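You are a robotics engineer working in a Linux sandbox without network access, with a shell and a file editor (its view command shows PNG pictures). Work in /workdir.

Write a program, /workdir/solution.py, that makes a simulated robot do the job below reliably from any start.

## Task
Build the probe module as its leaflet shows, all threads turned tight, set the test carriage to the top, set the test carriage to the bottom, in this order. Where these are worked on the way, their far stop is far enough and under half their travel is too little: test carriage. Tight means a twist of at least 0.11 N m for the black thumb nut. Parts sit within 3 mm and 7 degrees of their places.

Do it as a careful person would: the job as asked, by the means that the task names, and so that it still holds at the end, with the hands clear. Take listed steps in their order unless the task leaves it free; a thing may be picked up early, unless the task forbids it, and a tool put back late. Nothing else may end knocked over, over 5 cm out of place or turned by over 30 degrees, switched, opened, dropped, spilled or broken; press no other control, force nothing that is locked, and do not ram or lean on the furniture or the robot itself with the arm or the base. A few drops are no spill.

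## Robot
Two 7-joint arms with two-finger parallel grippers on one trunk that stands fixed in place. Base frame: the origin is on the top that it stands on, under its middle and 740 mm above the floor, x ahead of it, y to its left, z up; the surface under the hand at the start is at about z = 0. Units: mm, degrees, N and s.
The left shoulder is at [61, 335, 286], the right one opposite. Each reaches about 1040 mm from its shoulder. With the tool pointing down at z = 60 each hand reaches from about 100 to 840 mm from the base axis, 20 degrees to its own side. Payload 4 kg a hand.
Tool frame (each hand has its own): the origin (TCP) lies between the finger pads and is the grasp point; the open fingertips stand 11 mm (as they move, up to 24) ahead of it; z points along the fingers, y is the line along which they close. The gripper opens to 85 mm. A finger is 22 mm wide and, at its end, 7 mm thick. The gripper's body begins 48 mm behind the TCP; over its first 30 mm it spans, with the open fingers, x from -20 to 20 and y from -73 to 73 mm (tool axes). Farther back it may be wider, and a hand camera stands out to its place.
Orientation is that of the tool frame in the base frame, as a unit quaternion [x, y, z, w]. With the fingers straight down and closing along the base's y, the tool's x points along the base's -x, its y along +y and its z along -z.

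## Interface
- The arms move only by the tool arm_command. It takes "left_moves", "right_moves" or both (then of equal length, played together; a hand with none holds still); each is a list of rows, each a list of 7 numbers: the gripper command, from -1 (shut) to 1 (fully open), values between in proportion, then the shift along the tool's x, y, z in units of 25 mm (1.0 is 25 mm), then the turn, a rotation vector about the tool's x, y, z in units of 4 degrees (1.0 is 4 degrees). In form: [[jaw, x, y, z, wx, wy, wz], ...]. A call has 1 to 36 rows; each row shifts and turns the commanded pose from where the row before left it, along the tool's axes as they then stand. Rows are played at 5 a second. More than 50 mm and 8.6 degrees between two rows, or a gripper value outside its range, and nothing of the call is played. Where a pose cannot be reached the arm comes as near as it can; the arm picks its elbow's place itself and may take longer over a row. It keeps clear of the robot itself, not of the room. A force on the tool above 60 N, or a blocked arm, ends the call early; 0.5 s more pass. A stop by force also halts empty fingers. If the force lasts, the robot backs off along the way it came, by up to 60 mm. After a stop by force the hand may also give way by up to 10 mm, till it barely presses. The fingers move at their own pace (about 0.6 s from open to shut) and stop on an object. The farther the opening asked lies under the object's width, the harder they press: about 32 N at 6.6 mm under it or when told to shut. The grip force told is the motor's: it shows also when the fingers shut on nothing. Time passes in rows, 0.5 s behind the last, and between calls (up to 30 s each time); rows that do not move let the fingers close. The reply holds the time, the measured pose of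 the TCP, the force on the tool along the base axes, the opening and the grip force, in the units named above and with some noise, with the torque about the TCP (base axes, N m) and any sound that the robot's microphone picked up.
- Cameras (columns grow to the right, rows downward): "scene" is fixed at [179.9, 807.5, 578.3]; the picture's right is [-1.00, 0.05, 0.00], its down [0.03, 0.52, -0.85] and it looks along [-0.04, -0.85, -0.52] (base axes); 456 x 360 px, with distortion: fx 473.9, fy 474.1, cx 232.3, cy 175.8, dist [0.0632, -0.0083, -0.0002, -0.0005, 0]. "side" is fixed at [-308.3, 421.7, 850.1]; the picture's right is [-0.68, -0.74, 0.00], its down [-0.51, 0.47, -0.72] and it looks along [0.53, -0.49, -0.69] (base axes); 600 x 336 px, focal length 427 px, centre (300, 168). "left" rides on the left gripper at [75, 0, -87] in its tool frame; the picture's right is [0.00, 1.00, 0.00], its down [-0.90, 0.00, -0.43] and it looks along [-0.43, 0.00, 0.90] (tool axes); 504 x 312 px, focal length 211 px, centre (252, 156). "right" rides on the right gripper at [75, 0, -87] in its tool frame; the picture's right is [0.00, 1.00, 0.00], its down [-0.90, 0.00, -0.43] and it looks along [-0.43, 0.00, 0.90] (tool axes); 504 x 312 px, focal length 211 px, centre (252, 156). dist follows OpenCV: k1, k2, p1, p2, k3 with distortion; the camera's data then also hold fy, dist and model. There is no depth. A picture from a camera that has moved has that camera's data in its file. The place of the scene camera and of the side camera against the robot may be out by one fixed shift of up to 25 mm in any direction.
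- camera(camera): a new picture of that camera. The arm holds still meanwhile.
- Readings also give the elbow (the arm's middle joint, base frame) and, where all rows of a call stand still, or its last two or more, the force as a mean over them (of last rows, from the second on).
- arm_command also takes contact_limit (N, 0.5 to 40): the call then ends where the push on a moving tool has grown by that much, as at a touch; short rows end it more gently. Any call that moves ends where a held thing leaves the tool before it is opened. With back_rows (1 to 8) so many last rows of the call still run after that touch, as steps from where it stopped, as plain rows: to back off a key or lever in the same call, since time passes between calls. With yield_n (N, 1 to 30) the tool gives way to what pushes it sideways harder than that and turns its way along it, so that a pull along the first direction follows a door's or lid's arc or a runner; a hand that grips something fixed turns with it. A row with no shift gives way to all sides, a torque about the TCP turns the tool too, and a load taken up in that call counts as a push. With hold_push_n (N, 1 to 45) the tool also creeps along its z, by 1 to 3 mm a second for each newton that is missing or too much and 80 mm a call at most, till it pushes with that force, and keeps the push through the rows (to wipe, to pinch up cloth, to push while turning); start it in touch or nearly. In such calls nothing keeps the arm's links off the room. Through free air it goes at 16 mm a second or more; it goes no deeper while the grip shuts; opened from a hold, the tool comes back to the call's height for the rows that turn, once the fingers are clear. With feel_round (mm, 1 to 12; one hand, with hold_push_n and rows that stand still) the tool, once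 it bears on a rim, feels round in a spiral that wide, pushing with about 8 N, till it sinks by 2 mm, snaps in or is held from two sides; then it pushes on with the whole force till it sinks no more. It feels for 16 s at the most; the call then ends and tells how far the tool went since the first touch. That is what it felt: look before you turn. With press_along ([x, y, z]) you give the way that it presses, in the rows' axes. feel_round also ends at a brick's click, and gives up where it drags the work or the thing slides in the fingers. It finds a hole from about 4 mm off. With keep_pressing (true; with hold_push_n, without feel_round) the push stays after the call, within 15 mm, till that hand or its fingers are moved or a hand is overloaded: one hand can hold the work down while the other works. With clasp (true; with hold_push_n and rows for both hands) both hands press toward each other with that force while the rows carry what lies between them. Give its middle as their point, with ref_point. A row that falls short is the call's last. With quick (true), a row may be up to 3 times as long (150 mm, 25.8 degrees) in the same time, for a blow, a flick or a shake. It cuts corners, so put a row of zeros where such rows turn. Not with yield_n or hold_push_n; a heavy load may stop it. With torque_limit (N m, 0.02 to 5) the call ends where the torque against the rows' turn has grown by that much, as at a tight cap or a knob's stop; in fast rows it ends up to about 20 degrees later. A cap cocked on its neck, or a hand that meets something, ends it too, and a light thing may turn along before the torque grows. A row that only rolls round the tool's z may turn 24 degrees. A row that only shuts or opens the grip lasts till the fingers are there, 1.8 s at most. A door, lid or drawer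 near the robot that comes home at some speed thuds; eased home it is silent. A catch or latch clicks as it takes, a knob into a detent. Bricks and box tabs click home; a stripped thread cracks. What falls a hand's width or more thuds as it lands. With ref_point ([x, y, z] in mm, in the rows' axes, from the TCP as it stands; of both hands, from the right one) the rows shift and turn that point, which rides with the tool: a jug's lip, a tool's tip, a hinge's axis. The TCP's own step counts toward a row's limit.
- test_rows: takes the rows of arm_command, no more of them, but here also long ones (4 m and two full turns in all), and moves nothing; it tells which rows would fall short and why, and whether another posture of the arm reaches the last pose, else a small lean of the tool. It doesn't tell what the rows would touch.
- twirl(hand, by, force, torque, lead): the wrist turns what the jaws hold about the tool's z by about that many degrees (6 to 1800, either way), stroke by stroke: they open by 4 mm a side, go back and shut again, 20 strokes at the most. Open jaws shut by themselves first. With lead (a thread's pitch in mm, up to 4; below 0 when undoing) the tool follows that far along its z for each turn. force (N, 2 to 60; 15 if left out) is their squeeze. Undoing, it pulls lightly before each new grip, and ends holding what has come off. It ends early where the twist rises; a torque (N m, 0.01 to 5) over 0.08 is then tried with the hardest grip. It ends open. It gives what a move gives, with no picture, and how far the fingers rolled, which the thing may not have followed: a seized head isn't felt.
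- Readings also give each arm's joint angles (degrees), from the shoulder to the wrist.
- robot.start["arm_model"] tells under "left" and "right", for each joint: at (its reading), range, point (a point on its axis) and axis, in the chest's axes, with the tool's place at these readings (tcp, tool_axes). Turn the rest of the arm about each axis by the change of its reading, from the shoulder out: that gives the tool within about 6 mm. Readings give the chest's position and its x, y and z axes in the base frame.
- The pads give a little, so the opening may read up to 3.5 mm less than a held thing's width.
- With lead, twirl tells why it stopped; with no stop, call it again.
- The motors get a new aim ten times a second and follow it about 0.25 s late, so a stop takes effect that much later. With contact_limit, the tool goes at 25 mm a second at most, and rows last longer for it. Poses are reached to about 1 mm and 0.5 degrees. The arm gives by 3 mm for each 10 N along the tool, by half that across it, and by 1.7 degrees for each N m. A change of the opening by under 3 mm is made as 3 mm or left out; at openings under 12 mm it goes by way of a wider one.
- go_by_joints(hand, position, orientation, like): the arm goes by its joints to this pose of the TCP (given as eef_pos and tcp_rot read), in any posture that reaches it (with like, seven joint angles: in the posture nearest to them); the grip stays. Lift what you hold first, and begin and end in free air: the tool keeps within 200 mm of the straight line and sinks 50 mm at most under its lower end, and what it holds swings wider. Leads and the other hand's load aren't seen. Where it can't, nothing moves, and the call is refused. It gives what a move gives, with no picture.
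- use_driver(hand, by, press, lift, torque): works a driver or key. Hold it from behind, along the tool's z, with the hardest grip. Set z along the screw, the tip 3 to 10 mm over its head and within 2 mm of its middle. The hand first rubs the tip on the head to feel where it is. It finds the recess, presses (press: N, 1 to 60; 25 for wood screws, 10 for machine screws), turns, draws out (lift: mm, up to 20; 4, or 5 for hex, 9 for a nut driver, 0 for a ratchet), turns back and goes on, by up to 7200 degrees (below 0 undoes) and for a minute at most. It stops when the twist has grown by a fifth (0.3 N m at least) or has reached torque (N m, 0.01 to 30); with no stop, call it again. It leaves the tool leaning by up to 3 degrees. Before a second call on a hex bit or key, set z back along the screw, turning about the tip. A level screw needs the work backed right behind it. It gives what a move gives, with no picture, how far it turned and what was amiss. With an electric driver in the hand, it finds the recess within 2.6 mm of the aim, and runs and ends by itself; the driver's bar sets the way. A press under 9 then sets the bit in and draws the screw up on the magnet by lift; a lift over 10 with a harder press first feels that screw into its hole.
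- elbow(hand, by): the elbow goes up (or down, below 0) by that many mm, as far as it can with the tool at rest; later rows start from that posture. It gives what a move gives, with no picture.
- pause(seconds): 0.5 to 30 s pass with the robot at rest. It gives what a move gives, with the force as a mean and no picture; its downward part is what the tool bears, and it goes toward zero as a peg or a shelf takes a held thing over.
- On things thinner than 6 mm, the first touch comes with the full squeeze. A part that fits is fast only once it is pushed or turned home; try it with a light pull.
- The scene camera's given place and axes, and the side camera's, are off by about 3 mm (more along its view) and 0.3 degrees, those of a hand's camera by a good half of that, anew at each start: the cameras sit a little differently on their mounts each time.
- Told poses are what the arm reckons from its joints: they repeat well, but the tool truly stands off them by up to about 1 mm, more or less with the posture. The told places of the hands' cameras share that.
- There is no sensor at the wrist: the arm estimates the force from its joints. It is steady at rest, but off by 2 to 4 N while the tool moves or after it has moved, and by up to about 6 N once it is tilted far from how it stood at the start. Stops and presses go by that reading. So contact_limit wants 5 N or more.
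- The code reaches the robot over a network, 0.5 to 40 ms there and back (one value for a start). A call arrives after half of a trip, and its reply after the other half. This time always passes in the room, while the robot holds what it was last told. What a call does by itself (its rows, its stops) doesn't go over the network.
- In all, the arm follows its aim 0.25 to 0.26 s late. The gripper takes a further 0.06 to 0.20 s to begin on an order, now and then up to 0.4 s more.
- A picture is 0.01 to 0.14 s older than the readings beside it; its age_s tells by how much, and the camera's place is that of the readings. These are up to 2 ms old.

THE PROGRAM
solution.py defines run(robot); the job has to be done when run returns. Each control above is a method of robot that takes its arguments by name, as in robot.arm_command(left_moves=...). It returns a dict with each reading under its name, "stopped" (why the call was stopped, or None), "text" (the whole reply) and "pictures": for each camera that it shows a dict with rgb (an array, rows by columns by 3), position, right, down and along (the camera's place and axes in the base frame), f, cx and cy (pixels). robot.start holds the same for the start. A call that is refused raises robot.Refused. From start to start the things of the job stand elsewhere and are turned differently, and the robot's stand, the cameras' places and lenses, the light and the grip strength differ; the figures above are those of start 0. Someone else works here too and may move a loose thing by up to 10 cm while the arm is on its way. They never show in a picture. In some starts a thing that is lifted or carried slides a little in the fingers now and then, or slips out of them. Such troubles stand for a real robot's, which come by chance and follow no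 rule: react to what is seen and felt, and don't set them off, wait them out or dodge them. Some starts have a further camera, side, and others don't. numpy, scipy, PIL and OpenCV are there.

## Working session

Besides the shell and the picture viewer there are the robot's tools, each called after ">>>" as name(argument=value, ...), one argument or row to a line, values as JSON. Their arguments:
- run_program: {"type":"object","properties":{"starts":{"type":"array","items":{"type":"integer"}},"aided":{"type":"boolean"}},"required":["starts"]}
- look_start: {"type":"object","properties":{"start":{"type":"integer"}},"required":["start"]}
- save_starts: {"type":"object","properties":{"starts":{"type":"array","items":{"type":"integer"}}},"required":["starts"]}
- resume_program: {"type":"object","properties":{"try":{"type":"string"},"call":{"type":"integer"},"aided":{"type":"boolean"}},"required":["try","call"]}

Start 0 reads:
time: 0.0
left_eef_pos: [358.4, 112.8, 358.8]
left_tcp_rot: [0.001, 1.0, 0.0, 0.0]
left_wrist_force: [0.0, 0.0, 0.0]
left_moment: [0.0, 0.0, 0.0]
left_gripper_width: 85.2
left_gripper_force: 0.0
left_joint angles: [15.6, 9.1, -24.2, 87.9, 3.8, 83.9, 140.1]
left_elbow: [123.0, 319.0, 701.8]
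right_eef_pos: [416.0, -196.6, 388.5]
right_tcp_rot: [0.001, 1.0, 0.001, 0.0]
right_wrist_force: [0.0, 0.0, 0.0]
right_moment: [0.0, 0.0, 0.0]
right_gripper_width: 85.2
right_gripper_force: 0.1
right_joint angles: [-11.0, 12.3, -40.1, 80.6, 7.8, 89.9, 151.3]
right_elbow: [143.1, -353.0, 698.0]
chest position: [-0.0, -0.0, 285.9]
chest axes: [[1.0, 0.0, 0.0], [0.0, 1.0, 0.0], [0.0, 0.0, 1.0]]
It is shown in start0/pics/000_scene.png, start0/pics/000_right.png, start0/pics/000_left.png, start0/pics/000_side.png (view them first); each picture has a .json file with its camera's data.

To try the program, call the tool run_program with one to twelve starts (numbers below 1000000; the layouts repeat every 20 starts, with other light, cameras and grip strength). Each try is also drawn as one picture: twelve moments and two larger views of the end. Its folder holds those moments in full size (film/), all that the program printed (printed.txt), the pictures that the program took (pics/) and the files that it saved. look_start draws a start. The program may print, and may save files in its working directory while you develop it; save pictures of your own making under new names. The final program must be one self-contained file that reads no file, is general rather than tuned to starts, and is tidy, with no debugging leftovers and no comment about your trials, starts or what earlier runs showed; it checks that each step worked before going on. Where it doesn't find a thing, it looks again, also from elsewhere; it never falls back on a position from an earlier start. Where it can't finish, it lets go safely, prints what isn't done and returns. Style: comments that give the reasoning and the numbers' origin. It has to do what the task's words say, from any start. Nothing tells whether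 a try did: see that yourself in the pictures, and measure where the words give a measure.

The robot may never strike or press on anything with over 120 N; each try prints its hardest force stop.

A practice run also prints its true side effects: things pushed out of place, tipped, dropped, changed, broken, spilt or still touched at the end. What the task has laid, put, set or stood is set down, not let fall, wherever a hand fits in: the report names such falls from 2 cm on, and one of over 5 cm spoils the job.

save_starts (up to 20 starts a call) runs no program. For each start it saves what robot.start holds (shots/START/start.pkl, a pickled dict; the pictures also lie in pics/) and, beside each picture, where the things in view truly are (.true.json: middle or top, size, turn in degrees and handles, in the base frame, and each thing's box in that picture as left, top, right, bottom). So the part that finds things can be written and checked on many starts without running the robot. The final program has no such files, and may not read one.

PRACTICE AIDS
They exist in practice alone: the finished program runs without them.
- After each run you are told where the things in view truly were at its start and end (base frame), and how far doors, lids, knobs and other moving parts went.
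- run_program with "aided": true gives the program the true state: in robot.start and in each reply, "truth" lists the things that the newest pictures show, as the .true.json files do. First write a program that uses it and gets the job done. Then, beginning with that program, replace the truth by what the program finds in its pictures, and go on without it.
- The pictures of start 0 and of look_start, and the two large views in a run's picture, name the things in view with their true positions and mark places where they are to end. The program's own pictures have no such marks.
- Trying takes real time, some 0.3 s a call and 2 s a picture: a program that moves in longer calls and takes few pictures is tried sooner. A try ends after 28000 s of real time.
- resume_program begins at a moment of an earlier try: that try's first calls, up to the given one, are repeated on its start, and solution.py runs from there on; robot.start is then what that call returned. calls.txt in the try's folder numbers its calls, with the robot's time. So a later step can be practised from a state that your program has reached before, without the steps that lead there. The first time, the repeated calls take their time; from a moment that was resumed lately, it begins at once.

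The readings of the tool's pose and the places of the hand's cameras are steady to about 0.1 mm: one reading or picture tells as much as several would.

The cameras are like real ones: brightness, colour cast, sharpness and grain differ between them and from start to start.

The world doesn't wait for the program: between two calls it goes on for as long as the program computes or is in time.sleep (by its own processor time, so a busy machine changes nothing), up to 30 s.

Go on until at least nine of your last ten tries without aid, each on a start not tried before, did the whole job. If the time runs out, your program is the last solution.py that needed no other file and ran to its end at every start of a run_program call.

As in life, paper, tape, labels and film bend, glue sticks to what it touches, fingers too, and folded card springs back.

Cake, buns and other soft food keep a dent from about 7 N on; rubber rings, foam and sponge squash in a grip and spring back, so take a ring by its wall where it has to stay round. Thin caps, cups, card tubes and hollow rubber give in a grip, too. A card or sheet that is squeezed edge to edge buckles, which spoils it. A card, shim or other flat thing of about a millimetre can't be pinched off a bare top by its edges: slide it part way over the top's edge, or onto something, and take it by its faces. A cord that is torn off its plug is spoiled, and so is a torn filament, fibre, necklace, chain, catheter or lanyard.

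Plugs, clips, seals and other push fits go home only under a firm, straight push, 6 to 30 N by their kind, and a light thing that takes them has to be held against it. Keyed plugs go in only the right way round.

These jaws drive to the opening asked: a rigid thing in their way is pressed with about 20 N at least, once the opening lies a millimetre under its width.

```bash
cd /workdir; ls -laR . | head -60; cat start0/pics/*.json; nproc; free -g; python3 -c "import numpy,scipy,cv2,PIL,sys;print(sys.version,numpy.__version__,scipy.__version__,cv2.__version__,PIL.__version__)"; pip list 2>/dev/null
```

```text
.:
total 16
drwxr-xr-x  4 agent agent 4096 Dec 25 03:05 .
drwxr-xr-x 22 root  root  4096 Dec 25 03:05 ..
drwxr-xr-x  2 agent agent 4096 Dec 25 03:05 pics
drwxr-xr-x  3 agent agent 4096 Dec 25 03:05 start0

./pics:
total 8
drwxr-xr-x 2 agent agent 4096 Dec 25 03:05 .
drwxr-xr-x 4 agent agent 4096 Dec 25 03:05 ..

./start0:
total 12
drwxr-xr-x 3 agent agent 4096 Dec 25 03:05 .
drwxr-xr-x 4 agent agent 4096 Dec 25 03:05 ..
drwxr-xr-x 2 agent agent 4096 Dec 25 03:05 pics

./start0/pics:
total 1012
drwxr-xr-x 2 agent agent   4096 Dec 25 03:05 .
drwxr-xr-x 3 agent agent   4096 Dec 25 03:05 ..
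-rw-r--r-- 1 agent agent    191 Jan  1  1970 000_left.json
-rw-r--r-- 1 agent agent 228125 Jan  1  1970 000_left.png
-rw-r--r-- 1 agent agent    193 Jan  1  1970 000_right.json
-rw-r--r-- 1 agent agent 211124 Jan  1  1970 000_right.png
-rw-r--r-- 1 agent agent    275 Jan  1  1970 000_scene.json
-rw-r--r-- 1 agent agent 217994 Jan  1  1970 000_scene.png
-rw-r--r-- 1 agent agent    197 Jan  1  1970 000_side.json
-rw-r--r-- 1 agent agent 347760 Jan  1  1970 000_side.png
{"position": [283.4, 112.9, 446.2], "right": [0.0003, 1.0, 0.0011], "down": [0.9026, -0.0007, 0.4305], "along": [0.4305, 0.0009, -0.9026], "f": 210.7, "cx": 252.0, "cy": 156.0, "age_s": 0.04}{"position": [341.4, -196.5, 475.9], "right": [0.0011, 1.0, 0.0021], "down": [0.9026, -0.0019, 0.4304], "along": [0.4305, 0.0014, -0.9026], "f": 210.7, "cx": 252.0, "cy": 156.0, "age_s": 0.032}{"position": [179.9, 807.5, 578.3], "right": [-0.9988, 0.0492, 0.0], "down": [0.0256, 0.5185, -0.8547], "along": [-0.0421, -0.8536, -0.5191], "f": 473.9, "cx": 232.3, "cy": 175.8, "fy": 474.1, "dist": [0.0632, -0.0083, -0.0002, -0.0005, 0], "model": "radial", "age_s": 0.098}{"position": [-308.3, 421.7, 850.1], "right": [-0.6761, -0.7368, 0.0], "down": [-0.5095, 0.4675, -0.7224], "along": [0.5323, -0.4884, -0.6915], "f": 427.1, "cx": 300.0, "cy": 168.0, "age_s": 0.041}2
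               total        used        free      shared  buff/cache   available
Mem:               3           0           3           0           0           3
Swap:              0           0           0
3.13.15 (main, Aug  5 2026, 12:25:43) [GCC 15.3.0] 2.3.5 1.16.1 4.12.0 12.3.0
```

View /workdir/start0/pics/000_scene.png

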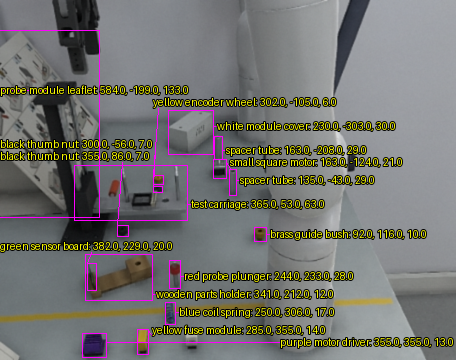

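View /workdir/start0/pics/000_right.png

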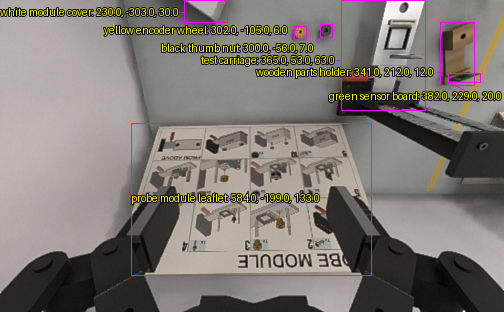

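View /workdir/start0/pics/000_left.png

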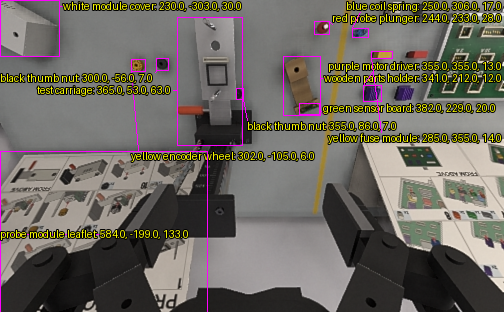

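View /workdir/start0/pics/000_side.png

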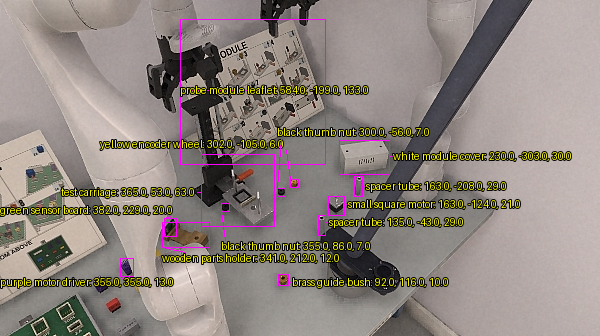

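>>> save_starts(
  starts=[0,1,2,3,4,5,6,7,8,9,10,11,12,13,14,15,16,17,18,19],
)

```text
shots/0: start.pkl, pics/000_scene.true.json, pics/000_right.true.json, pics/000_left.true.json, pics/000_side.true.json
shots/1: start.pkl, pics/000_scene.true.json, pics/000_right.true.json, pics/000_left.true.json, pics/000_side.true.json
shots/2: start.pkl, pics/000_scene.true.json, pics/000_right.true.json, pics/000_left.true.json, pics/000_side.true.json
shots/3: start.pkl, pics/000_scene.true.json, pics/000_right.true.json, pics/000_left.true.json, pics/000_side.true.json
shots/4: start.pkl, pics/000_scene.true.json, pics/000_right.true.json, pics/000_left.true.json, pics/000_side.true.json
shots/5: start.pkl, pics/000_scene.true.json, pics/000_right.true.json, pics/000_left.true.json, pics/000_side.true.json
shots/6: start.pkl, pics/000_scene.true.json, pics/000_right.true.json, pics/000_left.true.json, pics/000_side.true.json
shots/7: start.pkl, pics/000_scene.true.json, pics/000_right.true.json, pics/000_left.true.json, pics/000_side.true.json
shots/8: start.pkl, pics/000_scene.true.json, pics/000_right.true.json, pics/000_left.true.json, pics/000_side.true.json
shots/9: start.pkl, pics/000_scene.true.json, pics/000_right.true.json, pics/000_left.true.json, pics/000_side.true.json
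shots/10: start.pkl, pics/000_scene.true.json, pics/000_right.true.json, pics/000_left.true.json, pics/000_side.true.json
shots/11: start.pkl, pics/000_scene.true.json, pics/000_right.true.json, pics/000_left.true.json, pics/000_side.true.json
shots/12: start.pkl, pics/000_scene.true.json, pics/000_right.true.json, pics/000_left.true.json, pics/000_side.true.json
shots/13: start.pkl, pics/000_scene.true.json, pics/000_right.true.json, pics/000_left.true.json, pics/000_side.true.json
shots/14: start.pkl, pics/000_scene.true.json, pics/000_right.true.json, pics/000_left.true.json, pics/000_side.true.json
shots/15: start.pkl, pics/000_scene.true.json, pics/000_right.true.json, pics/000_left.true.json, pics/000_side.true.json
shots/16: start.pkl, pics/000_scene.true.json, pics/000_right.true.json, pics/000_left.true.json, pics/000_side.true.json
shots/17: start.pkl, pics/000_scene.true.json, pics/000_right.true.json, pics/000_left.true.json, pics/000_side.true.json
shots/18: start.pkl, pics/000_scene.true.json, pics/000_right.true.json, pics/000_left.true.json, pics/000_side.true.json
shots/19: start.pkl, pics/000_scene.true.json, pics/000_right.true.json, pics/000_left.true.json, pics/000_side.true.json
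```

```bash
cd /workdir; ls shots/0 shots/0/pics; cat shots/0/pics/000_side.true.json; echo; cat shots/0/pics/000_scene.true.json; python3 -c "
import pickle
d=pickle.load(open('shots/0/start.pkl','rb'))
for k,v in d.items():
    if k=='pictures':
        for c,p in v.items(): print(c,{a:(b if a!='rgb' else b.shape) for a,b in p.items()})
    else: print(k,':',v)
"
```

```text
shots/0:
pics
start.pkl

shots/0/pics:
000_left.json
000_left.png
000_left.true.json
000_right.json
000_right.png
000_right.true.json
000_scene.json
000_scene.png
000_scene.true.json
000_side.json
000_side.png
000_side.true.json
{"time_s": 0.0, "things": [{"name": "brass guide bush", "centre": [92.0, 116.0, 10.0], "size": [22.0, 22.0, 20.0], "yaw": -79.0, "tilt": 0, "foot_top_z": [0.0, 20.0], "box": [278, 274, 288, 285]}, {"name": "red probe plunger", "centre": [244.0, 233.0, 28.0], "size": [18.0, 18.0, 56.0], "yaw": -174.0, "tilt": 0, "foot_top_z": [0.0, 56.0]}, {"name": "blue coil spring", "centre": [250.0, 306.0, 17.0], "size": [12.0, 12.0, 34.0], "yaw": 58.0, "tilt": 0, "foot_top_z": [0.0, 34.0]}, {"name": "green sensor board", "centre": [382.0, 229.0, 20.0], "size": [36.0, 5.0, 40.0], "yaw": -67.0, "tilt": 0, "foot_top_z": [0.0, 40.0], "box": [164, 218, 176, 236]}, {"name": "small square motor", "centre": [163.0, -124.0, 21.0], "size": [28.0, 28.0, 42.0], "yaw": 91.0, "tilt": 0, "foot_top_z": [0.0, 42.0], "box": [328, 196, 344, 215]}, {"name": "spacer tube", "centre": [135.0, -43.0, 29.0], "size": [15.0, 15.0, 58.0], "yaw": -44.0, "tilt": 0, "foot_top_z": [0.0, 58.0], "box": [318, 215, 325, 235]}, {"name": "spacer tube", "centre": [163.0, -208.0, 29.0], "size": [15.0, 15.0, 58.0], "yaw": 21.0, "tilt": 0, "foot_top_z": [0.0, 58.0], "box": [354, 176, 362, 196]}, {"name": "white module cover",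 "centre": [230.0, -303.0, 30.0], "size": [56.0, 124.0, 61.0], "yaw": 149.0, "tilt": 0, "foot_top_z": [0.0, 61.0], "box": [339, 140, 389, 174]}, {"name": "yellow encoder wheel", "centre": [302.0, -105.0, 6.0], "size": [21.0, 21.0, 12.0], "yaw": 110.0, "tilt": 0, "foot_top_z": [0.0, 12.0], "box": [290, 179, 298, 187]}, {"name": "black thumb nut", "centre": [355.0, 86.0, 7.0], "size": [20.0, 20.0, 14.0], "yaw": 80.0, "tilt": 0, "foot_top_z": [0.0, 14.0], "box": [221, 203, 229, 211]}, {"name": "black thumb nut", "centre": [300.0, -56.0, 7.0], "size": [20.0, 20.0, 14.0], "yaw": -7.0, "tilt": 0, "foot_top_z": [0.0, 14.0], "box": [277, 188, 285, 196]}, {"name": "test carriage", "centre": [365.0, 53.0, 63.0], "handles": [[379.0, -3.0, 51.0]], "moves": "slides", "axis": [0.0, 0.0, 1.0], "now": 0.0, "shut_open": [0.0, 150.0], "box": [201, 154, 274, 226]}, {"name": "probe module leaflet", "centre": [584.0, -199.0, 133.0], "size": [420.0, 193.0, 265.0], "yaw": -89.0, "tilt": 0, "foot_top_z": [0.0, 265.0], "box": [180, 19, 325, 164]}, {"name": "wooden parts holder", "centre": [341.0, 212.0, 12.0], "size": [50.0, 103.0, 24.0], "yaw": -67.0, "tilt": 0, "foot_top_z": [0.0, 24.0], "box": [162, 222, 209, 247]}, {"name": "purple motor driver", "centre": [355.0, 355.0, 13.0], "size": [22.0, 30.0, 26.0], "yaw": -90.0, "tilt": 0, "foot_top_z": [0.0, 26.0], "box": [120, 258, 133, 276]}, {"name": "yellow fuse module", "centre": [285.0, 355.0, 14.0], "size": [24.0, 12.0, 27.0], "yaw": -90.0, "tilt": 0, "foot_top_z": [0.0, 27.0]}]}
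{"time_s": 0.0, "things": [{"name": "brass guide bush", "centre": [92.0, 116.0, 10.0], "size": [22.0, 22.0, 20.0], "yaw": -79.0, "tilt": 0, "foot_top_z": [0.0, 20.0], "box": [254, 227, 266, 241]}, {"name": "red probe plunger", "centre": [244.0, 233.0, 28.0], "size": [18.0, 18.0, 56.0], "yaw": -174.0, "tilt": 0, "foot_top_z": [0.0, 56.0], "box": [169, 260, 180, 288]}, {"name": "blue coil spring", "centre": [250.0, 306.0, 17.0], "size": [12.0, 12.0, 34.0], "yaw": 58.0, "tilt": 0, "foot_top_z": [0.0, 34.0], "box": [165, 302, 175, 324]}, {"name": "green sensor board", "centre": [382.0, 229.0, 20.0], "size": [36.0, 5.0, 40.0], "yaw": -67.0, "tilt": 0, "foot_top_z": [0.0, 40.0], "box": [87, 263, 96, 290]}, {"name": "small square motor", "centre": [163.0, -124.0, 21.0], "size": [28.0, 28.0, 42.0], "yaw": 91.0, "tilt": 0, "foot_top_z": [0.0, 42.0], "box": [213, 159, 226, 178]}, {"name": "spacer tube", "centre": [135.0, -43.0, 29.0], "size": [15.0, 15.0, 58.0], "yaw": -44.0, "tilt": 0, "foot_top_z": [0.0, 58.0], "box": [229, 169, 236, 195]}, {"name": "spacer tube", "centre": [163.0, -208.0, 29.0], "size": [15.0, 15.0, 58.0], "yaw": 21.0, "tilt": 0, "foot_top_z": [0.0, 58.0], "box": [214, 136, 222, 159]}, {"name": "white module cover", "centre": [230.0, -303.0, 30.0], "size": [56.0, 124.0, 61.0], "yaw": 149.0, "tilt": 0, "foot_top_z": [0.0, 61.0], "box": [168, 110, 213, 154]}, {"name": "yellow encoder wheel", "centre": [302.0, -105.0, 6.0], "size": [21.0, 21.0, 12.0], "yaw": 110.0, "tilt": 0, "foot_top_z": [0.0, 12.0], "box": [153, 175, 163, 184]}, {"name": "black thumb nut", "centre": [355.0, 86.0, 7.0], "size": [20.0, 20.0, 14.0], "yaw": 80.0, "tilt": 0, "foot_top_z": [0.0, 14.0], "box": [117, 225, 128, 236]}, {"name": "black thumb nut", "centre": [300.0, -56.0, 7.0], "size": [20.0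, 20.0, 14.0], "yaw": -7.0, "tilt": 0, "foot_top_z": [0.0, 14.0], "box": [153, 186, 162, 192]}, {"name": "test carriage", "centre": [365.0, 53.0, 63.0], "handles": [[379.0, -3.0, 51.0]], "moves": "slides", "axis": [0.0, 0.0, 1.0], "now": 0.0, "shut_open": [0.0, 150.0], "box": [74, 165, 187, 220]}, {"name": "probe module leaflet", "centre": [584.0, -199.0, 133.0], "size": [420.0, 193.0, 265.0], "yaw": -89.0, "tilt": 0, "foot_top_z": [0.0, 265.0], "box": [-6, 30, 99, 217]}, {"name": "wooden parts holder", "centre": [341.0, 212.0, 12.0], "size": [50.0, 103.0, 24.0], "yaw": -67.0, "tilt": 0, "foot_top_z": [0.0, 24.0], "box": [85, 254, 152, 300]}, {"name": "purple motor driver", "centre": [355.0, 355.0, 13.0], "size": [22.0, 30.0, 26.0], "yaw": -90.0, "tilt": 0, "foot_top_z": [0.0, 26.0], "box": [82, 333, 106, 357]}, {"name": "yellow fuse module", "centre": [285.0, 355.0, 14.0], "size": [24.0, 12.0, 27.0], "yaw": -90.0, "tilt": 0, "foot_top_z": [0.0, 27.0], "box": [137, 329, 148, 354]}]}stopped : None
text : time: 0.0
left_eef_pos: [358.4, 112.8, 358.8]
left_tcp_rot: [0.001, 1.0, 0.0, 0.0]
left_wrist_force: [0.0, 0.0, 0.0]
left_moment: [0.0, 0.0, 0.0]
left_gripper_width: 85.2
left_gripper_force: 0.0
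left_joint angles: [15.6, 9.1, -24.2, 87.9, 3.8, 83.9, 140.1]
left_elbow: [123.0, 319.0, 701.8]
right_eef_pos: [416.0, -196.6, 388.5]
right_tcp_rot: [0.001, 1.0, 0.001, 0.0]
right_wrist_force: [0.0, 0.0, 0.0]
right_moment: [0.0, 0.0, 0.0]
right_gripper_width: 85.2
right_gripper_force: 0.1
right_joint angles: [-11.0, 12.3, -40.1, 80.6, 7.8, 89.9, 151.3]
right_elbow: [143.1, -353.0, 698.0]
chest position: [-0.0, -0.0, 285.9]
chest axes: [[1.0, 0.0, 0.0], [0.0, 1.0, 0.0], [0.0, 0.0, 1.0]]
time : 0.0
left_eef_pos : [358.4, 112.8, 358.8]
left_tcp_rot : [0.001, 1.0, 0.0, 0.0]
left_wrist_force : [0.0, 0.0, 0.0]
left_moment : [0.0, 0.0, 0.0]
left_gripper_width : 85.2
left_gripper_force : 0.0
left_joint angles : [15.6, 9.1, -24.2, 87.9, 3.8, 83.9, 140.1]
left_elbow : [123.0, 319.0, 701.8]
right_eef_pos : [416.0, -196.6, 388.5]
right_tcp_rot : [0.001, 1.0, 0.001, 0.0]
right_wrist_force : [0.0, 0.0, 0.0]
right_moment : [0.0, 0.0, 0.0]
right_gripper_width : 85.2
right_gripper_force : 0.1
right_joint angles : [-11.0, 12.3, -40.1, 80.6, 7.8, 89.9, 151.3]
right_elbow : [143.1, -353.0, 698.0]
chest position : [-0.0, -0.0, 285.9]
chest axes : [[1.0, 0.0, 0.0], [0.0, 1.0, 0.0], [0.0, 0.0, 1.0]]
scene {'position': array([179.9, 807.5, 578.3]), 'right': array([-0.9988,  0.0492,  0.    ]), 'down': array([ 0.0256,  0.5185, -0.8547]), 'along': array([-0.0421, -0.8536, -0.5191]), 'f': 473.9, 'cx': 232.3, 'cy': 175.8, 'fy': 474.1, 'dist': array([ 0.0632, -0.0083, -0.0002, -0.0005,  0.    ]), 'model': 'radial', 'age_s': 0.098, 'rgb': (360, 456, 3)}
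right {'position': array([ 341.4, -196.5,  475.9]), 'right': array([0.0011, 1.    , 0.0021]), 'down': array([ 0.9026, -0.0019,  0.4304]), 'along': array([ 0.4305,  0.0014, -0.9026]), 'f': 210.7, 'cx': 252.0, 'cy': 156.0, 'age_s': 0.032, 'rgb': (312, 504, 3)}
left {'position': array([283.4, 112.9, 446.2]), 'right': array([3.0e-04, 1.0e+00, 1.1e-03]), 'down': array([ 9.026e-01, -7.000e-04,  4.305e-01]), 'along': array([ 4.305e-01,  9.000e-04, -9.026e-01]), 'f': 210.7, 'cx': 252.0, 'cy': 156.0, 'age_s': 0.04, 'rgb': (312, 504, 3)}
side {'position': array([-308.3,  421.7,  850.1]), 'right': array([-0.6761, -0.7368,  0.    ]), 'down': array([-0.5095,  0.4675, -0.7224]), 'along': array([ 0.5323, -0.4884, -0.6915]), 'f': 427.1, 'cx': 300.0, 'cy': 168.0, 'age_s': 0.041, 'rgb': (336, 600, 3)}
arm_model : {'left': {'at': [15.56, 9.1, -24.24, 87.87, 3.76, 83.88, 140.14], 'range': [[-175.0, 175.0], [-126.0, 126.0], [-175.0, 175.0], [2.0, 145.0], [-175.0, 175.0], [-117.0, 117.0], [-175.0, 175.0]], 'point': [[60.0, 330.0, -128.3], [61.4, 335.2, 0.0], [95.2, 332.4, 207.8], [123.2, 318.6, 415.9], [278.0, 180.6, 394.0], [358.7, 112.9, 382.6], [358.5, 112.9, 215.2]], 'axis': [[0.0, 0.0, -1.0], [0.2683, 0.9633, 0.0], [0.1523, -0.0424, 0.9874], [0.6352, 0.7696, -0.0649], [0.7623, -0.6383, -0.1073], [0.642, 0.7667, 0.0003], [-0.0002, 0.0006, -1.0]], 'slides': [False, False, False, False, False, False, False], 'tcp': [358.5, 112.9, 73.1], 'tool_axes': [[-1.0, 0.0014, 0.0002], [0.0014, 1.0, 0.0006], [-0.0002, 0.0006, -1.0]]}, 'right': {'at': [-10.98, 12.34, -40.13, 80.63, 7.82, 89.85, 151.35], 'range': [[-175.0, 175.0], [-126.0, 126.0], [-175.0, 175.0], [2.0, 145.0], [-175.0, 175.0], [-117.0, 117.0], [-175.0, 175.0]], 'point': [[60.0, -330.0, -128.3], [59.0, -335.3, 0.0], [101.9, -350.1, 205.6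], [143.1, -353.1, 411.9], [323.2, -248.1, 412.4], [416.2, -197.3, 412.1], [416.0, -196.9, 244.7]], 'axis': [[0.0, 0.0, 1.0], [0.1904, 0.9817, 0.0], [-0.2099, 0.0407, -0.9769], [-0.4725, 0.8705, 0.1378], [-0.8787, -0.4774, 0.0022], [-0.4774, 0.8787, 0.0018], [0.0006, -0.0017, 1.0]], 'slides': [False, False, False, False, False, False, False], 'tcp': [415.9, -196.7, 102.6], 'tool_axes': [[-1.0, 0.0024, 0.0006], [0.0024, 1.0, 0.0017], [-0.0006, 0.0017, -1.0]]}}
```

```bash
cd /workdir; mkdir -p tmp; cat > tmp/up.py <<'E'
import sys,cv2,numpy as np
# usage: up.py out scale files...
out=sys.argv[1]; s=float(sys.argv[2]); fs=sys.argv[3:]
ims=[cv2.imread(f) for f in fs]
ims=[cv2.resize(i,None,fx=s,fy=s,interpolation=cv2.INTER_CUBIC) for i in ims]
W=max(i.shape[1] for i in ims);H=max(i.shape[0] for i in ims)
n=len(ims); c=1 if n==1 else (2 if n<=6 else (3 if n<=12 else 4)); r=(n+c-1)//c
o=np.zeros((H*r,W*c,3),np.uint8)
for k,i in enumerate(ims):
    o[(k//c)*H:(k//c)*H+i.shape[0],(k%c)*W:(k%c)*W+i.shape[1]]=i
cv2.imwrite(out,o)
E
python3 tmp/up.py tmp/a.png 1.8 shots/0/pics/000_{scene,side,left,right}.png
python3 - <<'E'
import json,glob
for s in range(20):
    th={}
    for f in sorted(glob.glob(f'shots/{s}/pics/*.true.json')):
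        for t in json.load(open(f))['things']:
            th[(t['name'],tuple(t['centre']))]=t
    print('---',s)
    print('; '.join(f"{k[0].split()[-1] if 'leaflet' not in k[0] else k[0]} {[int(x) for x in k[1]]} {t.get('yaw',t.get('handles'))}" for k,t in sorted(th.items())))
E
```

```text
--- 0
nut [300, -56, 7] -7.0; nut [355, 86, 7] 80.0; spring [250, 306, 17] 58.0; bush [92, 116, 10] -79.0; board [382, 229, 20] -67.0; probe module leaflet [584, -199, 133] -89.0; driver [355, 355, 13] -90.0; plunger [244, 233, 28] -174.0; motor [163, -124, 21] 91.0; tube [135, -43, 29] -44.0; tube [163, -208, 29] 21.0; carriage [365, 53, 63] [[379.0, -3.0, 51.0]]; cover [230, -303, 30] 149.0; holder [341, 212, 12] -67.0; wheel [302, -105, 6] 110.0; module [285, 355, 14] -90.0
--- 1
nut [164, 25, 7] -146.0; nut [256, -200, 7] 62.0; spring [281, -69, 17] 147.0; bush [239, 24, 10] -48.0; board [440, 289, 20] -60.0; probe module leaflet [622, -206, 133] -92.0; plunger [418, 224, 8] 24.0; motor [133, -237, 21] 45.0; tube [96, -11, 29] 24.0; tube [385, -290, 29] 171.0; carriage [415, 53, 63] [[429.0, -3.0, 51.0]]; cover [389, -74, 30] 41.0; holder [402, 267, 12] -60.0; wheel [319, -198, 6] 79.0
--- 2
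nut [203, -119, 7] 2.0; nut [326, -111, 7] -139.0; spring [196, 52, 17] -17.0; bush [384, 149, 10] -132.0; board [226, 201, 20] -108.0; probe module leaflet [509, -263, 133] -96.0; driver [305, 305, 13] -90.0; driver [305, 370, 13] -90.0; plunger [281, -59, 28] 57.0; motor [215, -34, 21] -106.0; tube [41, -217, 29] 134.0; tube [286, -107, 29] 178.0; carriage [315, 3, 63] [[329.0, -53.0, 51.0]]; cover [224, -238, 30] -32.0; wheel [131, -4, 6] -171.0; module [235, 305, 14] -90.0
--- 3
nut [281, -37, 7] -116.0; nut [461, -188, 7] 107.0; spring [184, 121, 17] -140.0; bush [186, -92, 10] -36.0; board [358, 55, 20] -120.0; probe module leaflet [626, -267, 133] -90.0; driver [405, 305, 13] -90.0; plunger [485, 178, 28] -114.0; motor [389, -124, 21] -58.0; tube [385, -256, 29] 150.0; tube [449, -136, 29] -46.0; carriage [415, 3, 63] [[429.0, -53.0, 51.0]]; cover [280, -243, 30] 85.0; holder [320, 77, 12] -120.0; wheel [319, -353, 6] -88.0; module [335, 305, 14] -90.0
--- 4
nut [325, -282, 7] 92.0; nut [345, -174, 7] -72.0; spring [441, -137, 17] 126.0; bush [180, -82, 10] 43.0; board [369, 226, 20] -105.0; probe module leaflet [626, -217, 133] -90.0; plunger [345, 105, 28] 58.0; motor [284, -253, 21] 1.0; tube [154, -39, 29] -121.0; tube [235, -245, 29] -131.0; carriage [415, 53, 63] [[429.0, -3.0, 51.0]]; cover [350, -34, 30] 118.0; wheel [448, -236, 6] -14.0
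--- 5
nut [293, -299, 7] 18.0; nut [414, -164, 7] 166.0; spring [375, 192, 17] 54.0; bush [238, 208, 10] -152.0; board [184, 135, 20] -78.0; probe module leaflet [571, -218, 133] -95.0; driver [355, 355, 13] -90.0; driver [355, 420, 13] -90.0; plunger [413, 191, 28] 146.0; motor [113, 32, 21] 48.0; tube [364, 3, 29] -172.0; tube [374, -64, 29] 31.0; carriage [365, 53, 63] [[379.0, -3.0, 51.0]]; cover [268, -171, 30] -78.0; wheel [252, 60, 6] 43.0; module [285, 355, 14] -90.0
--- 6
nut [75, -141, 7] -141.0; nut [287, -139, 7] -46.0; spring [279, 156, 17] -43.0; bush [408, 150, 10] -77.0; board [304, 86, 20] -88.0; probe module leaflet [541, -247, 133] -100.0; driver [355, 305, 13] -90.0; plunger [156, -9, 28] -141.0; motor [238, -141, 21] 115.0; tube [192, -62, 29] 163.0; tube [333, -268, 29] 176.0; carriage [365, 3, 63] [[379.0, -53.0, 51.0]]; cover [239, -314, 30] 11.0; holder [260, 84, 12] -88.0; wheel [276, -58, 6] 102.0; module [285, 305, 14] -90.0
--- 7
nut [287, -83, 7] -92.0; nut [328, -120, 7] 119.0; spring [340, -80, 17] -26.0; bush [194, -27, 10] 31.0; board [389, 157, 20] -89.0; probe module leaflet [597, -200, 133] -99.0; plunger [352, 10, 28] -158.0; motor [299, -262, 21] -30.0; tube [260, -16, 29] -172.0; tube [375, -358, 29] 145.0; carriage [415, 53, 63] [[429.0, -3.0, 51.0]]; cover [183, -183, 30] -154.0; holder [345, 156, 12] -89.0; wheel [418, -47, 6] 67.0
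--- 8
nut [255, -149, 7] -159.0; nut [442, -98, 7] -169.0; spring [305, 46, 17] 162.0; bush [172, 154, 10] 176.0; board [382, 120, 20] -83.0; driver [405, 305, 13] -90.0; driver [405, 370, 13] -90.0; plunger [516, 96, 28] -96.0; motor [239, 22, 21] -49.0; tube [156, -38, 29] -38.0; tube [325, -172, 29] 9.0; carriage [415, 3, 63] [[429.0, -53.0, 51.0]]; cover [322, -297, 30] -119.0; holder [339, 115, 12] -83.0; wheel [454, 173, 6] 62.0; module [335, 305, 14] -90.0
--- 9
nut [172, -132, 7] 85.0; nut [427, -243, 7] 174.0; spring [200, 122, 17] -152.0; bush [308, -257, 10] 102.0; board [346, 176, 20] -88.0; probe module leaflet [601, -197, 133] -97.0; plunger [280, 101, 28] 70.0; motor [95, 144, 21] 65.0; tube [242, 29, 29] 5.0; tube [346, 11, 29] -25.0; carriage [415, 53, 63] [[429.0, -3.0, 51.0]]; cover [382, -107, 30] -37.0; holder [302, 174, 12] -88.0; wheel [300, -310, 6] 108.0
--- 10
nut [285, -243, 7] -43.0; nut [465, -62, 7] -174.0; spring [201, 78, 17] 51.0; bush [462, 151, 10] -166.0; board [396, 179, 20] -98.0; probe module leaflet [630, -221, 133] -90.0; driver [405, 355, 13] -90.0; plunger [214, 277, 28] -95.0; motor [319, -117, 21] -122.0; tube [336, -61, 29] 146.0; tube [364, -199, 29] 146.0; carriage [415, 53, 63] [[429.0, -3.0, 51.0]]; cover [127, -148, 30] 60.0; holder [353, 185, 12] -98.0; wheel [304, 118, 6] -125.0; module [335, 355, 14] -90.0
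--- 11
nut [175, -37, 7] -154.0; nut [358, -47, 7] -15.0; spring [153, 47, 17] -73.0; bush [283, -69, 10] -114.0; board [327, 262, 20] -94.0; probe module leaflet [544, -188, 133] -101.0; driver [355, 355, 13] -90.0; plunger [101, 9, 28] 6.0; motor [310, -259, 21] -84.0; tube [253, 209, 29] 160.0; tube [295, -115, 29] 141.0; carriage [365, 53, 63] [[379.0, -3.0, 51.0]]; cover [409, 198, 30] -151.0; holder [283, 266, 12] -94.0; wheel [125, 216, 6] -152.0; module [285, 355, 14] -90.0
--- 12
nut [290, -187, 7] 98.0; nut [335, 39, 7] -60.0; spring [460, -106, 17] 50.0; bush [259, -47, 10] -135.0; board [332, 229, 20] -114.0; probe module leaflet [621, -162, 133] -95.0; plunger [202, 37, 28] 136.0; motor [276, -265, 21] -118.0; tube [224, -365, 29] -152.0; tube [382, -240, 29] 126.0; carriage [415, 53, 63] [[429.0, -3.0, 51.0]]; cover [172, 163, 30] -166.0; holder [292, 247, 12] -114.0; wheel [286, -93, 6] 10.0
--- 13
nut [228, -67, 7] -67.0; nut [352, -96, 7] 146.0; spring [346, -20, 17] -176.0; bush [230, 157, 10] 105.0; board [241, 72, 20] -71.0; probe module leaflet [554, -236, 133] -100.0; driver [355, 305, 13] -90.0; plunger [181, -29, 28] 95.0; motor [276, -74, 21] -151.0; tube [111, -254, 29] 27.0; tube [303, -147, 29] 6.0; carriage [365, 3, 63] [[379.0, -53.0, 51.0]]; cover [329, -250, 30] 19.0; holder [199, 58, 12] -71.0; wheel [295, 53, 6] -125.0; module [285, 305, 14] -90.0
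--- 14
nut [193, 39, 7] -93.0; nut [358, -39, 7] 126.0; spring [510, 171, 17] 13.0; bush [165, 125, 10] 118.0; board [313, 165, 20] -101.0; probe module leaflet [633, -200, 133] -88.0; driver [405, 355, 13] -90.0; plunger [358, 238, 28] 65.0; motor [242, -26, 21] 20.0; tube [436, -58, 29] 126.0; tube [500, -185, 29] -155.0; carriage [415, 53, 63] [[429.0, -3.0, 51.0]]; cover [180, -149, 30] -54.0; holder [269, 174, 12] -101.0; wheel [407, -317, 6] -146.0; module [335, 355, 14] -90.0
--- 15
nut [154, -230, 7] 27.0; nut [455, -243, 7] 129.0; spring [287, -165, 17] -60.0; bush [271, -8, 10] 32.0; board [317, 176, 20] -122.0; probe module leaflet [626, -252, 133] -94.0; driver [405, 305, 13] -90.0; plunger [285, 46, 28] 78.0; motor [429, 112, 21] 146.0; tube [157, -50, 29] 175.0; tube [368, -156, 29] 172.0; carriage [415, 3, 63] [[429.0, -53.0, 51.0]]; cover [343, -343, 30] -177.0; holder [280, 199, 12] -122.0; wheel [428, -125, 6] 15.0; module [335, 305, 14] -90.0
--- 16
nut [317, -9, 7] 14.0; nut [326, -184, 7] 54.0; spring [437, 293, 17] -54.0; bush [101, 217, 10] 14.0; board [443, 235, 20] -75.0; probe module leaflet [603, -211, 133] -97.0; driver [405, 355, 13] -90.0; plunger [230, 52, 28] 85.0; motor [195, -310, 21] -48.0; tube [333, -313, 29] -169.0; tube [388, -30, 29] -103.0; carriage [415, 53, 63] [[429.0, -3.0, 51.0]]; cover [239, -90, 30] 65.0; holder [401, 223, 12] -75.0; wheel [232, -180, 6] 78.0; module [335, 355, 14] -90.0
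--- 17
nut [297, -203, 7] -118.0; nut [297, -124, 7] 84.0; spring [365, -58, 17] 72.0; bush [418, -64, 10] -106.0; board [281, 207, 20] -115.0; probe module leaflet [631, -183, 133] -89.0; plunger [241, 217, 34] 78.0; motor [219, 89, 21] 35.0; tube [289, -295, 29] -143.0; tube [358, -96, 29] -55.0; carriage [415, 53, 63] [[429.0, -3.0, 51.0]]; cover [206, -38, 30] 69.0; holder [241, 226, 12] -115.0; wheel [390, 54, 6] -59.0
--- 18
nut [125, -55, 7] -82.0; nut [385, -42, 7] 15.0; spring [314, 261, 17] -102.0; bush [212, 157, 10] 51.0; board [459, 194, 20] -92.0; probe module leaflet [626, -179, 133] -92.0; driver [405, 355, 13] -90.0; plunger [321, 128, 28] 84.0; motor [214, -31, 21] 128.0; tube [183, -254, 29] 25.0; tube [193, -345, 29] 30.0; carriage [415, 53, 63] [[429.0, -3.0, 51.0]]; cover [366, -172, 30] 22.0; holder [415, 196, 12] -92.0; wheel [454, -58, 6] 96.0; module [335, 355, 14] -90.0
--- 19
nut [231, -323, 7] -78.0; nut [339, -235, 7] -142.0; spring [260, -194, 17] -96.0; bush [389, 36, 10] -15.0; board [392, 251, 20] -126.0; probe module leaflet [622, -210, 133] -93.0; driver [405, 355, 13] -90.0; plunger [105, 25, 28] 8.0; motor [205, -38, 21] -159.0; tube [139, -247, 29] -10.0; tube [473, -132, 29] 120.0; carriage [415, 53, 63] [[429.0, -3.0, 51.0]]; cover [218, 57, 30] -88.0; holder [356, 277, 12] -126.0; wheel [189, -248, 6] 81.0
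```

View /workdir/tmp/a.png

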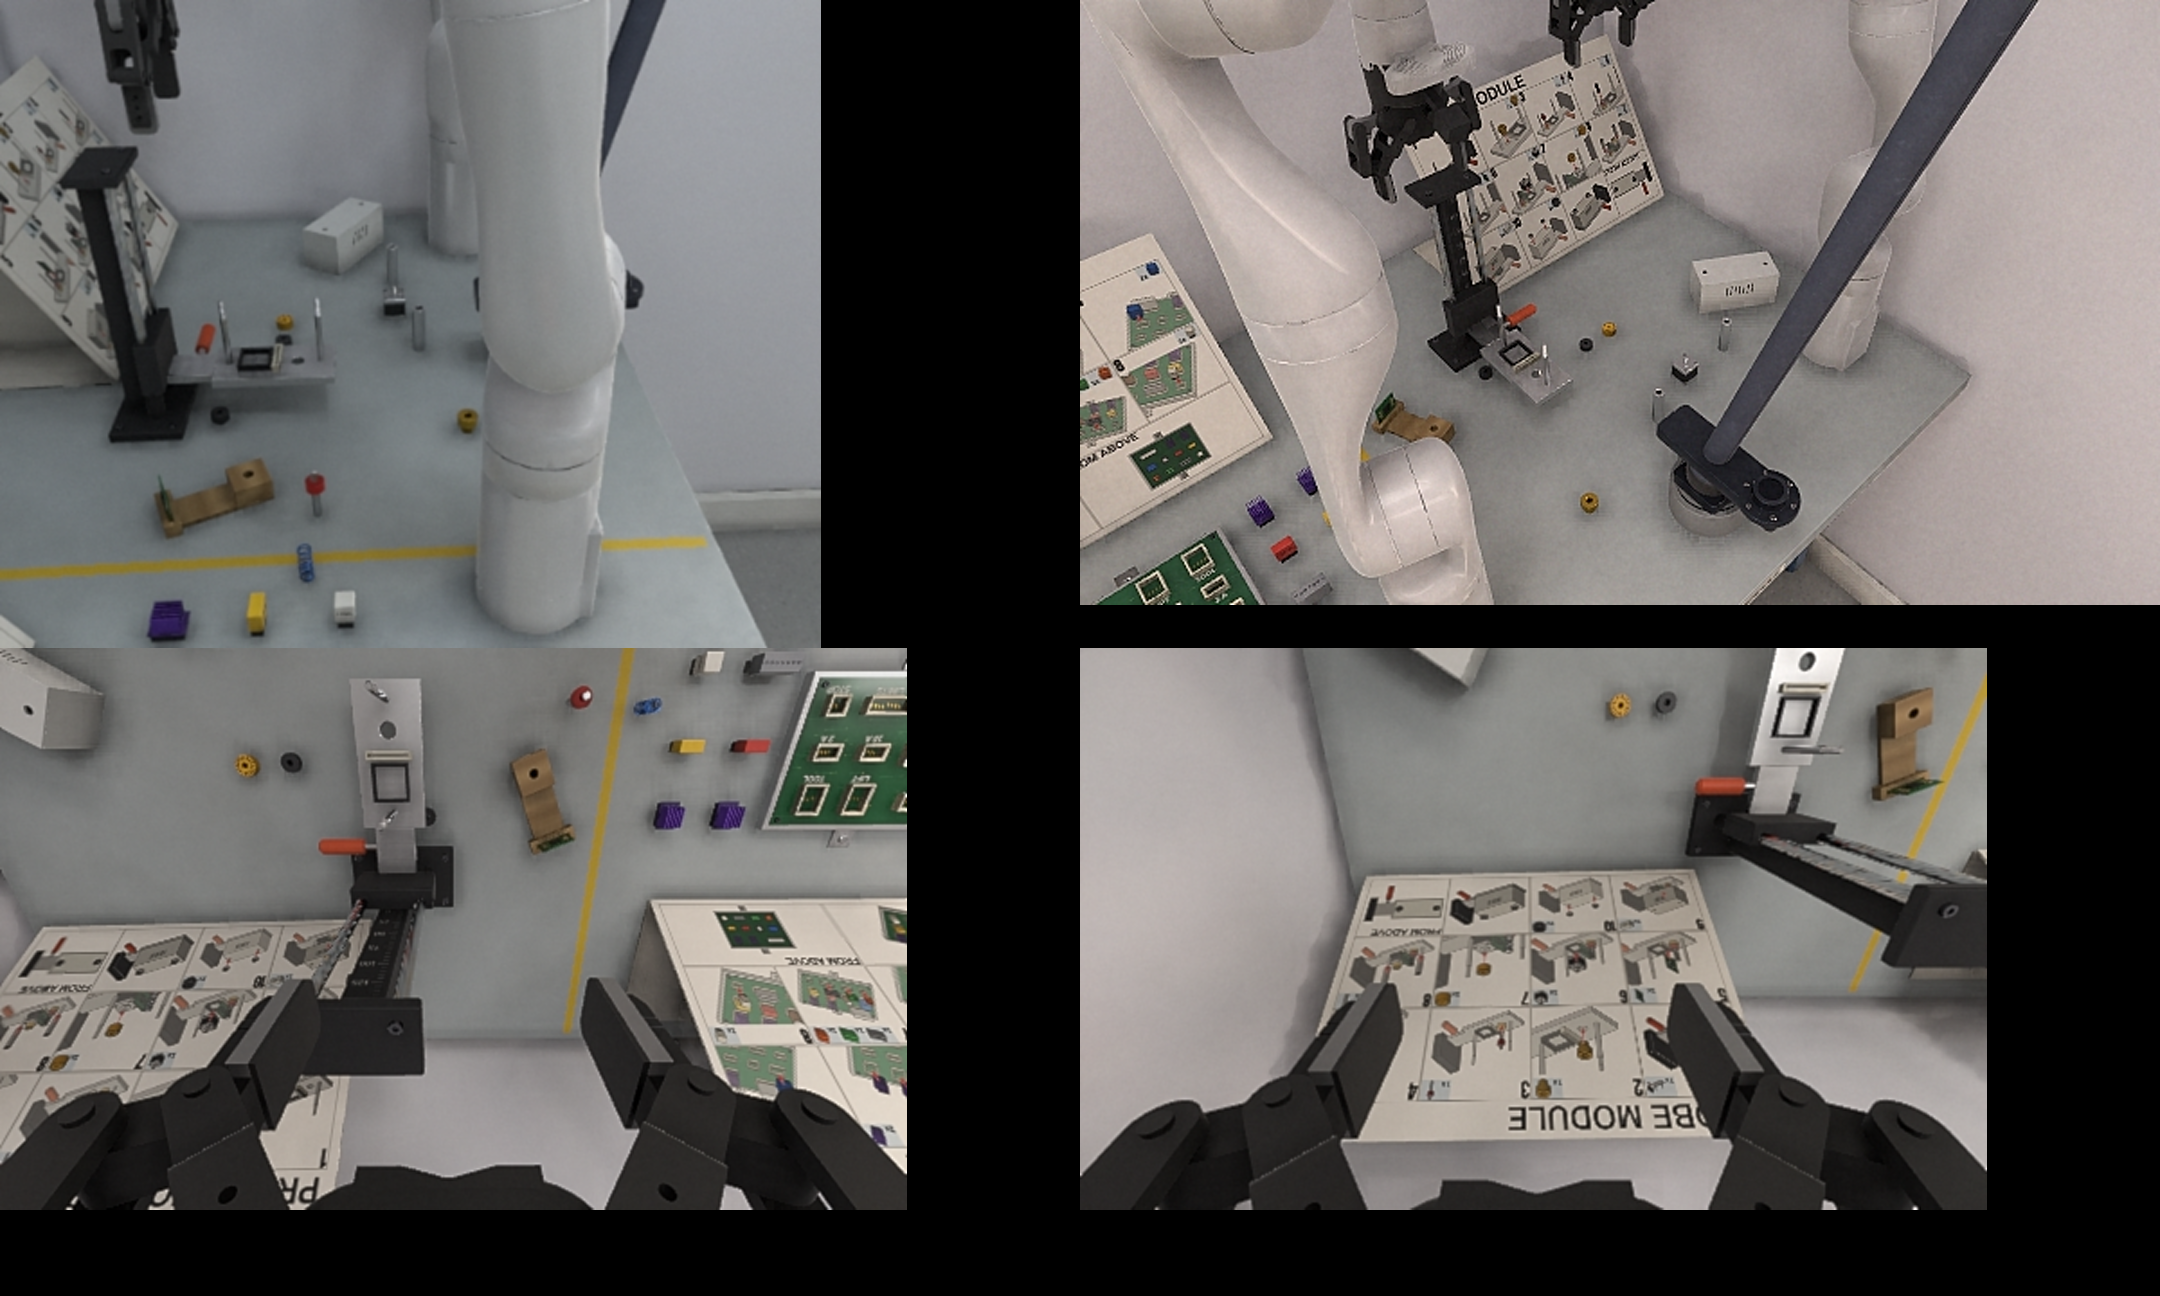

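```bash
cd /workdir; mkdir -p dev; cat > dev/base0.py <<'E'
import numpy as np, cv2, pickle, time
from scipy.spatial.transform import Rotation as Rot
DOWN=np.array([[-1.,0,0],[0,1,0],[0,0,-1]])
CAM_AT=np.array([75.,0,-87])
def Rz(a): return Rot.from_euler('z',a,degrees=True).as_matrix()
def Ry(a): return Rot.from_euler('y',a,degrees=True).as_matrix()
def Rx(a): return Rot.from_euler('x',a,degrees=True).as_matrix()
class Arm:
    def __init__(s,bot,name):
        s.bot=bot; s.name=name; s.sync(); s.jaw=1.0
    def sync(s):
        s.p=s.pos(); s.R=s.rot()
    def pos(s): return np.array(s.bot.last[s.name+'_eef_pos'],float)
    def rot(s): return Rot.from_quat(s.bot.last[s.name+'_tcp_rot']).as_matrix()
    def force(s): return np.array(s.bot.last[s.name+'_wrist_force'],float)
    def moment(s): return np.array(s.bot.last[s.name+'_moment'],float)
    def width(s): return s.bot.last[s.name+'_gripper_width']
    def rows(s,p0,R0,p,R,step=40,turn=8,jaw=None):
        rv=Rot.from_matrix(R0.T@R).as_rotvec(degrees=True)
        n=int(max(1,np.ceil(np.linalg.norm(p-p0)/step),np.ceil(np.linalg.norm(rv)/turn)))
        out=[];Rc=R0
        for i in range(n):
            out.append([s.jaw if jaw is None else jaw,*(Rc.T@(p-p0)/n/25),*(rv/n/4)])
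            Rc=Rc@Rot.from_rotvec(rv/n,degrees=True).as_matrix()
        return [[float(x) for x in r] for r in out]
    def cmd(s,rows,**k):
        r=s.bot.robot.arm_command(**{s.name+'_moves':rows},**k); s.bot.last=r; return r
    def go(s,p,R=None,step=40,turn=8,still=0,**k):
        p=np.array(p,float); R=s.R if R is None else R
        rows=s.rows(s.p,s.R,p,R,step,turn)+[[s.jaw,0,0,0,0,0,0]]*still
        for i in range(0,len(rows),36):
            r=s.cmd(rows[i:i+36],**k)
            if r['stopped']: print('STOP',r['stopped']); s.sync(); return r
        s.p=p; s.R=R
        return r
    def grip(s,w,n=1):
        s.jaw=float(np.clip(w/42.5-1,-1,1)); return s.cmd([[s.jaw,0,0,0,0,0,0]]*n)
    def cam_to(s,c,R,**k):
        return s.go(np.array(c)-R@CAM_AT,R,**k)
    def shot(s):
        r=s.bot.robot.camera(camera=s.name); return r
class Bot:
    def __init__(s,robot):
        s.robot=robot; s.last=robot.start
        s.L=Arm(s,'left'); s.R=Arm(s,'right')
E
cat > dev/e1.py <<'E'
def run(robot):
    import os
    print(os.getcwd(), os.path.exists('/workdir/dev'))
    print([x for x in dir(robot) if not x.startswith('_')])
    b=Bot(robot); a=b.R
    R=Ry(-28.5)@DOWN
    n=np.array([-0.81,0,0.59]); up=np.array([0.59,0,0.81]); c=np.array([584,-199,133.])
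    r=a.cam_to(c+n*300,R); print(r['text']); print(r.keys(), r['pictures'].keys())
    r=a.shot(); print(r['text'])
    for v in (75,-10,-90):
        for u in ((110,40,-50,-140) if v!=-10 else (-140,-50,40,110)):
            r=a.cam_to(c+n*(140 if v>-50 else 150)+up*v+np.array([0,u,0]),R,still=2); print(a.p,a.pos())
            a.shot()
E
cat dev/base0.py dev/e1.py > solution.py
```

```text
(no output)
```

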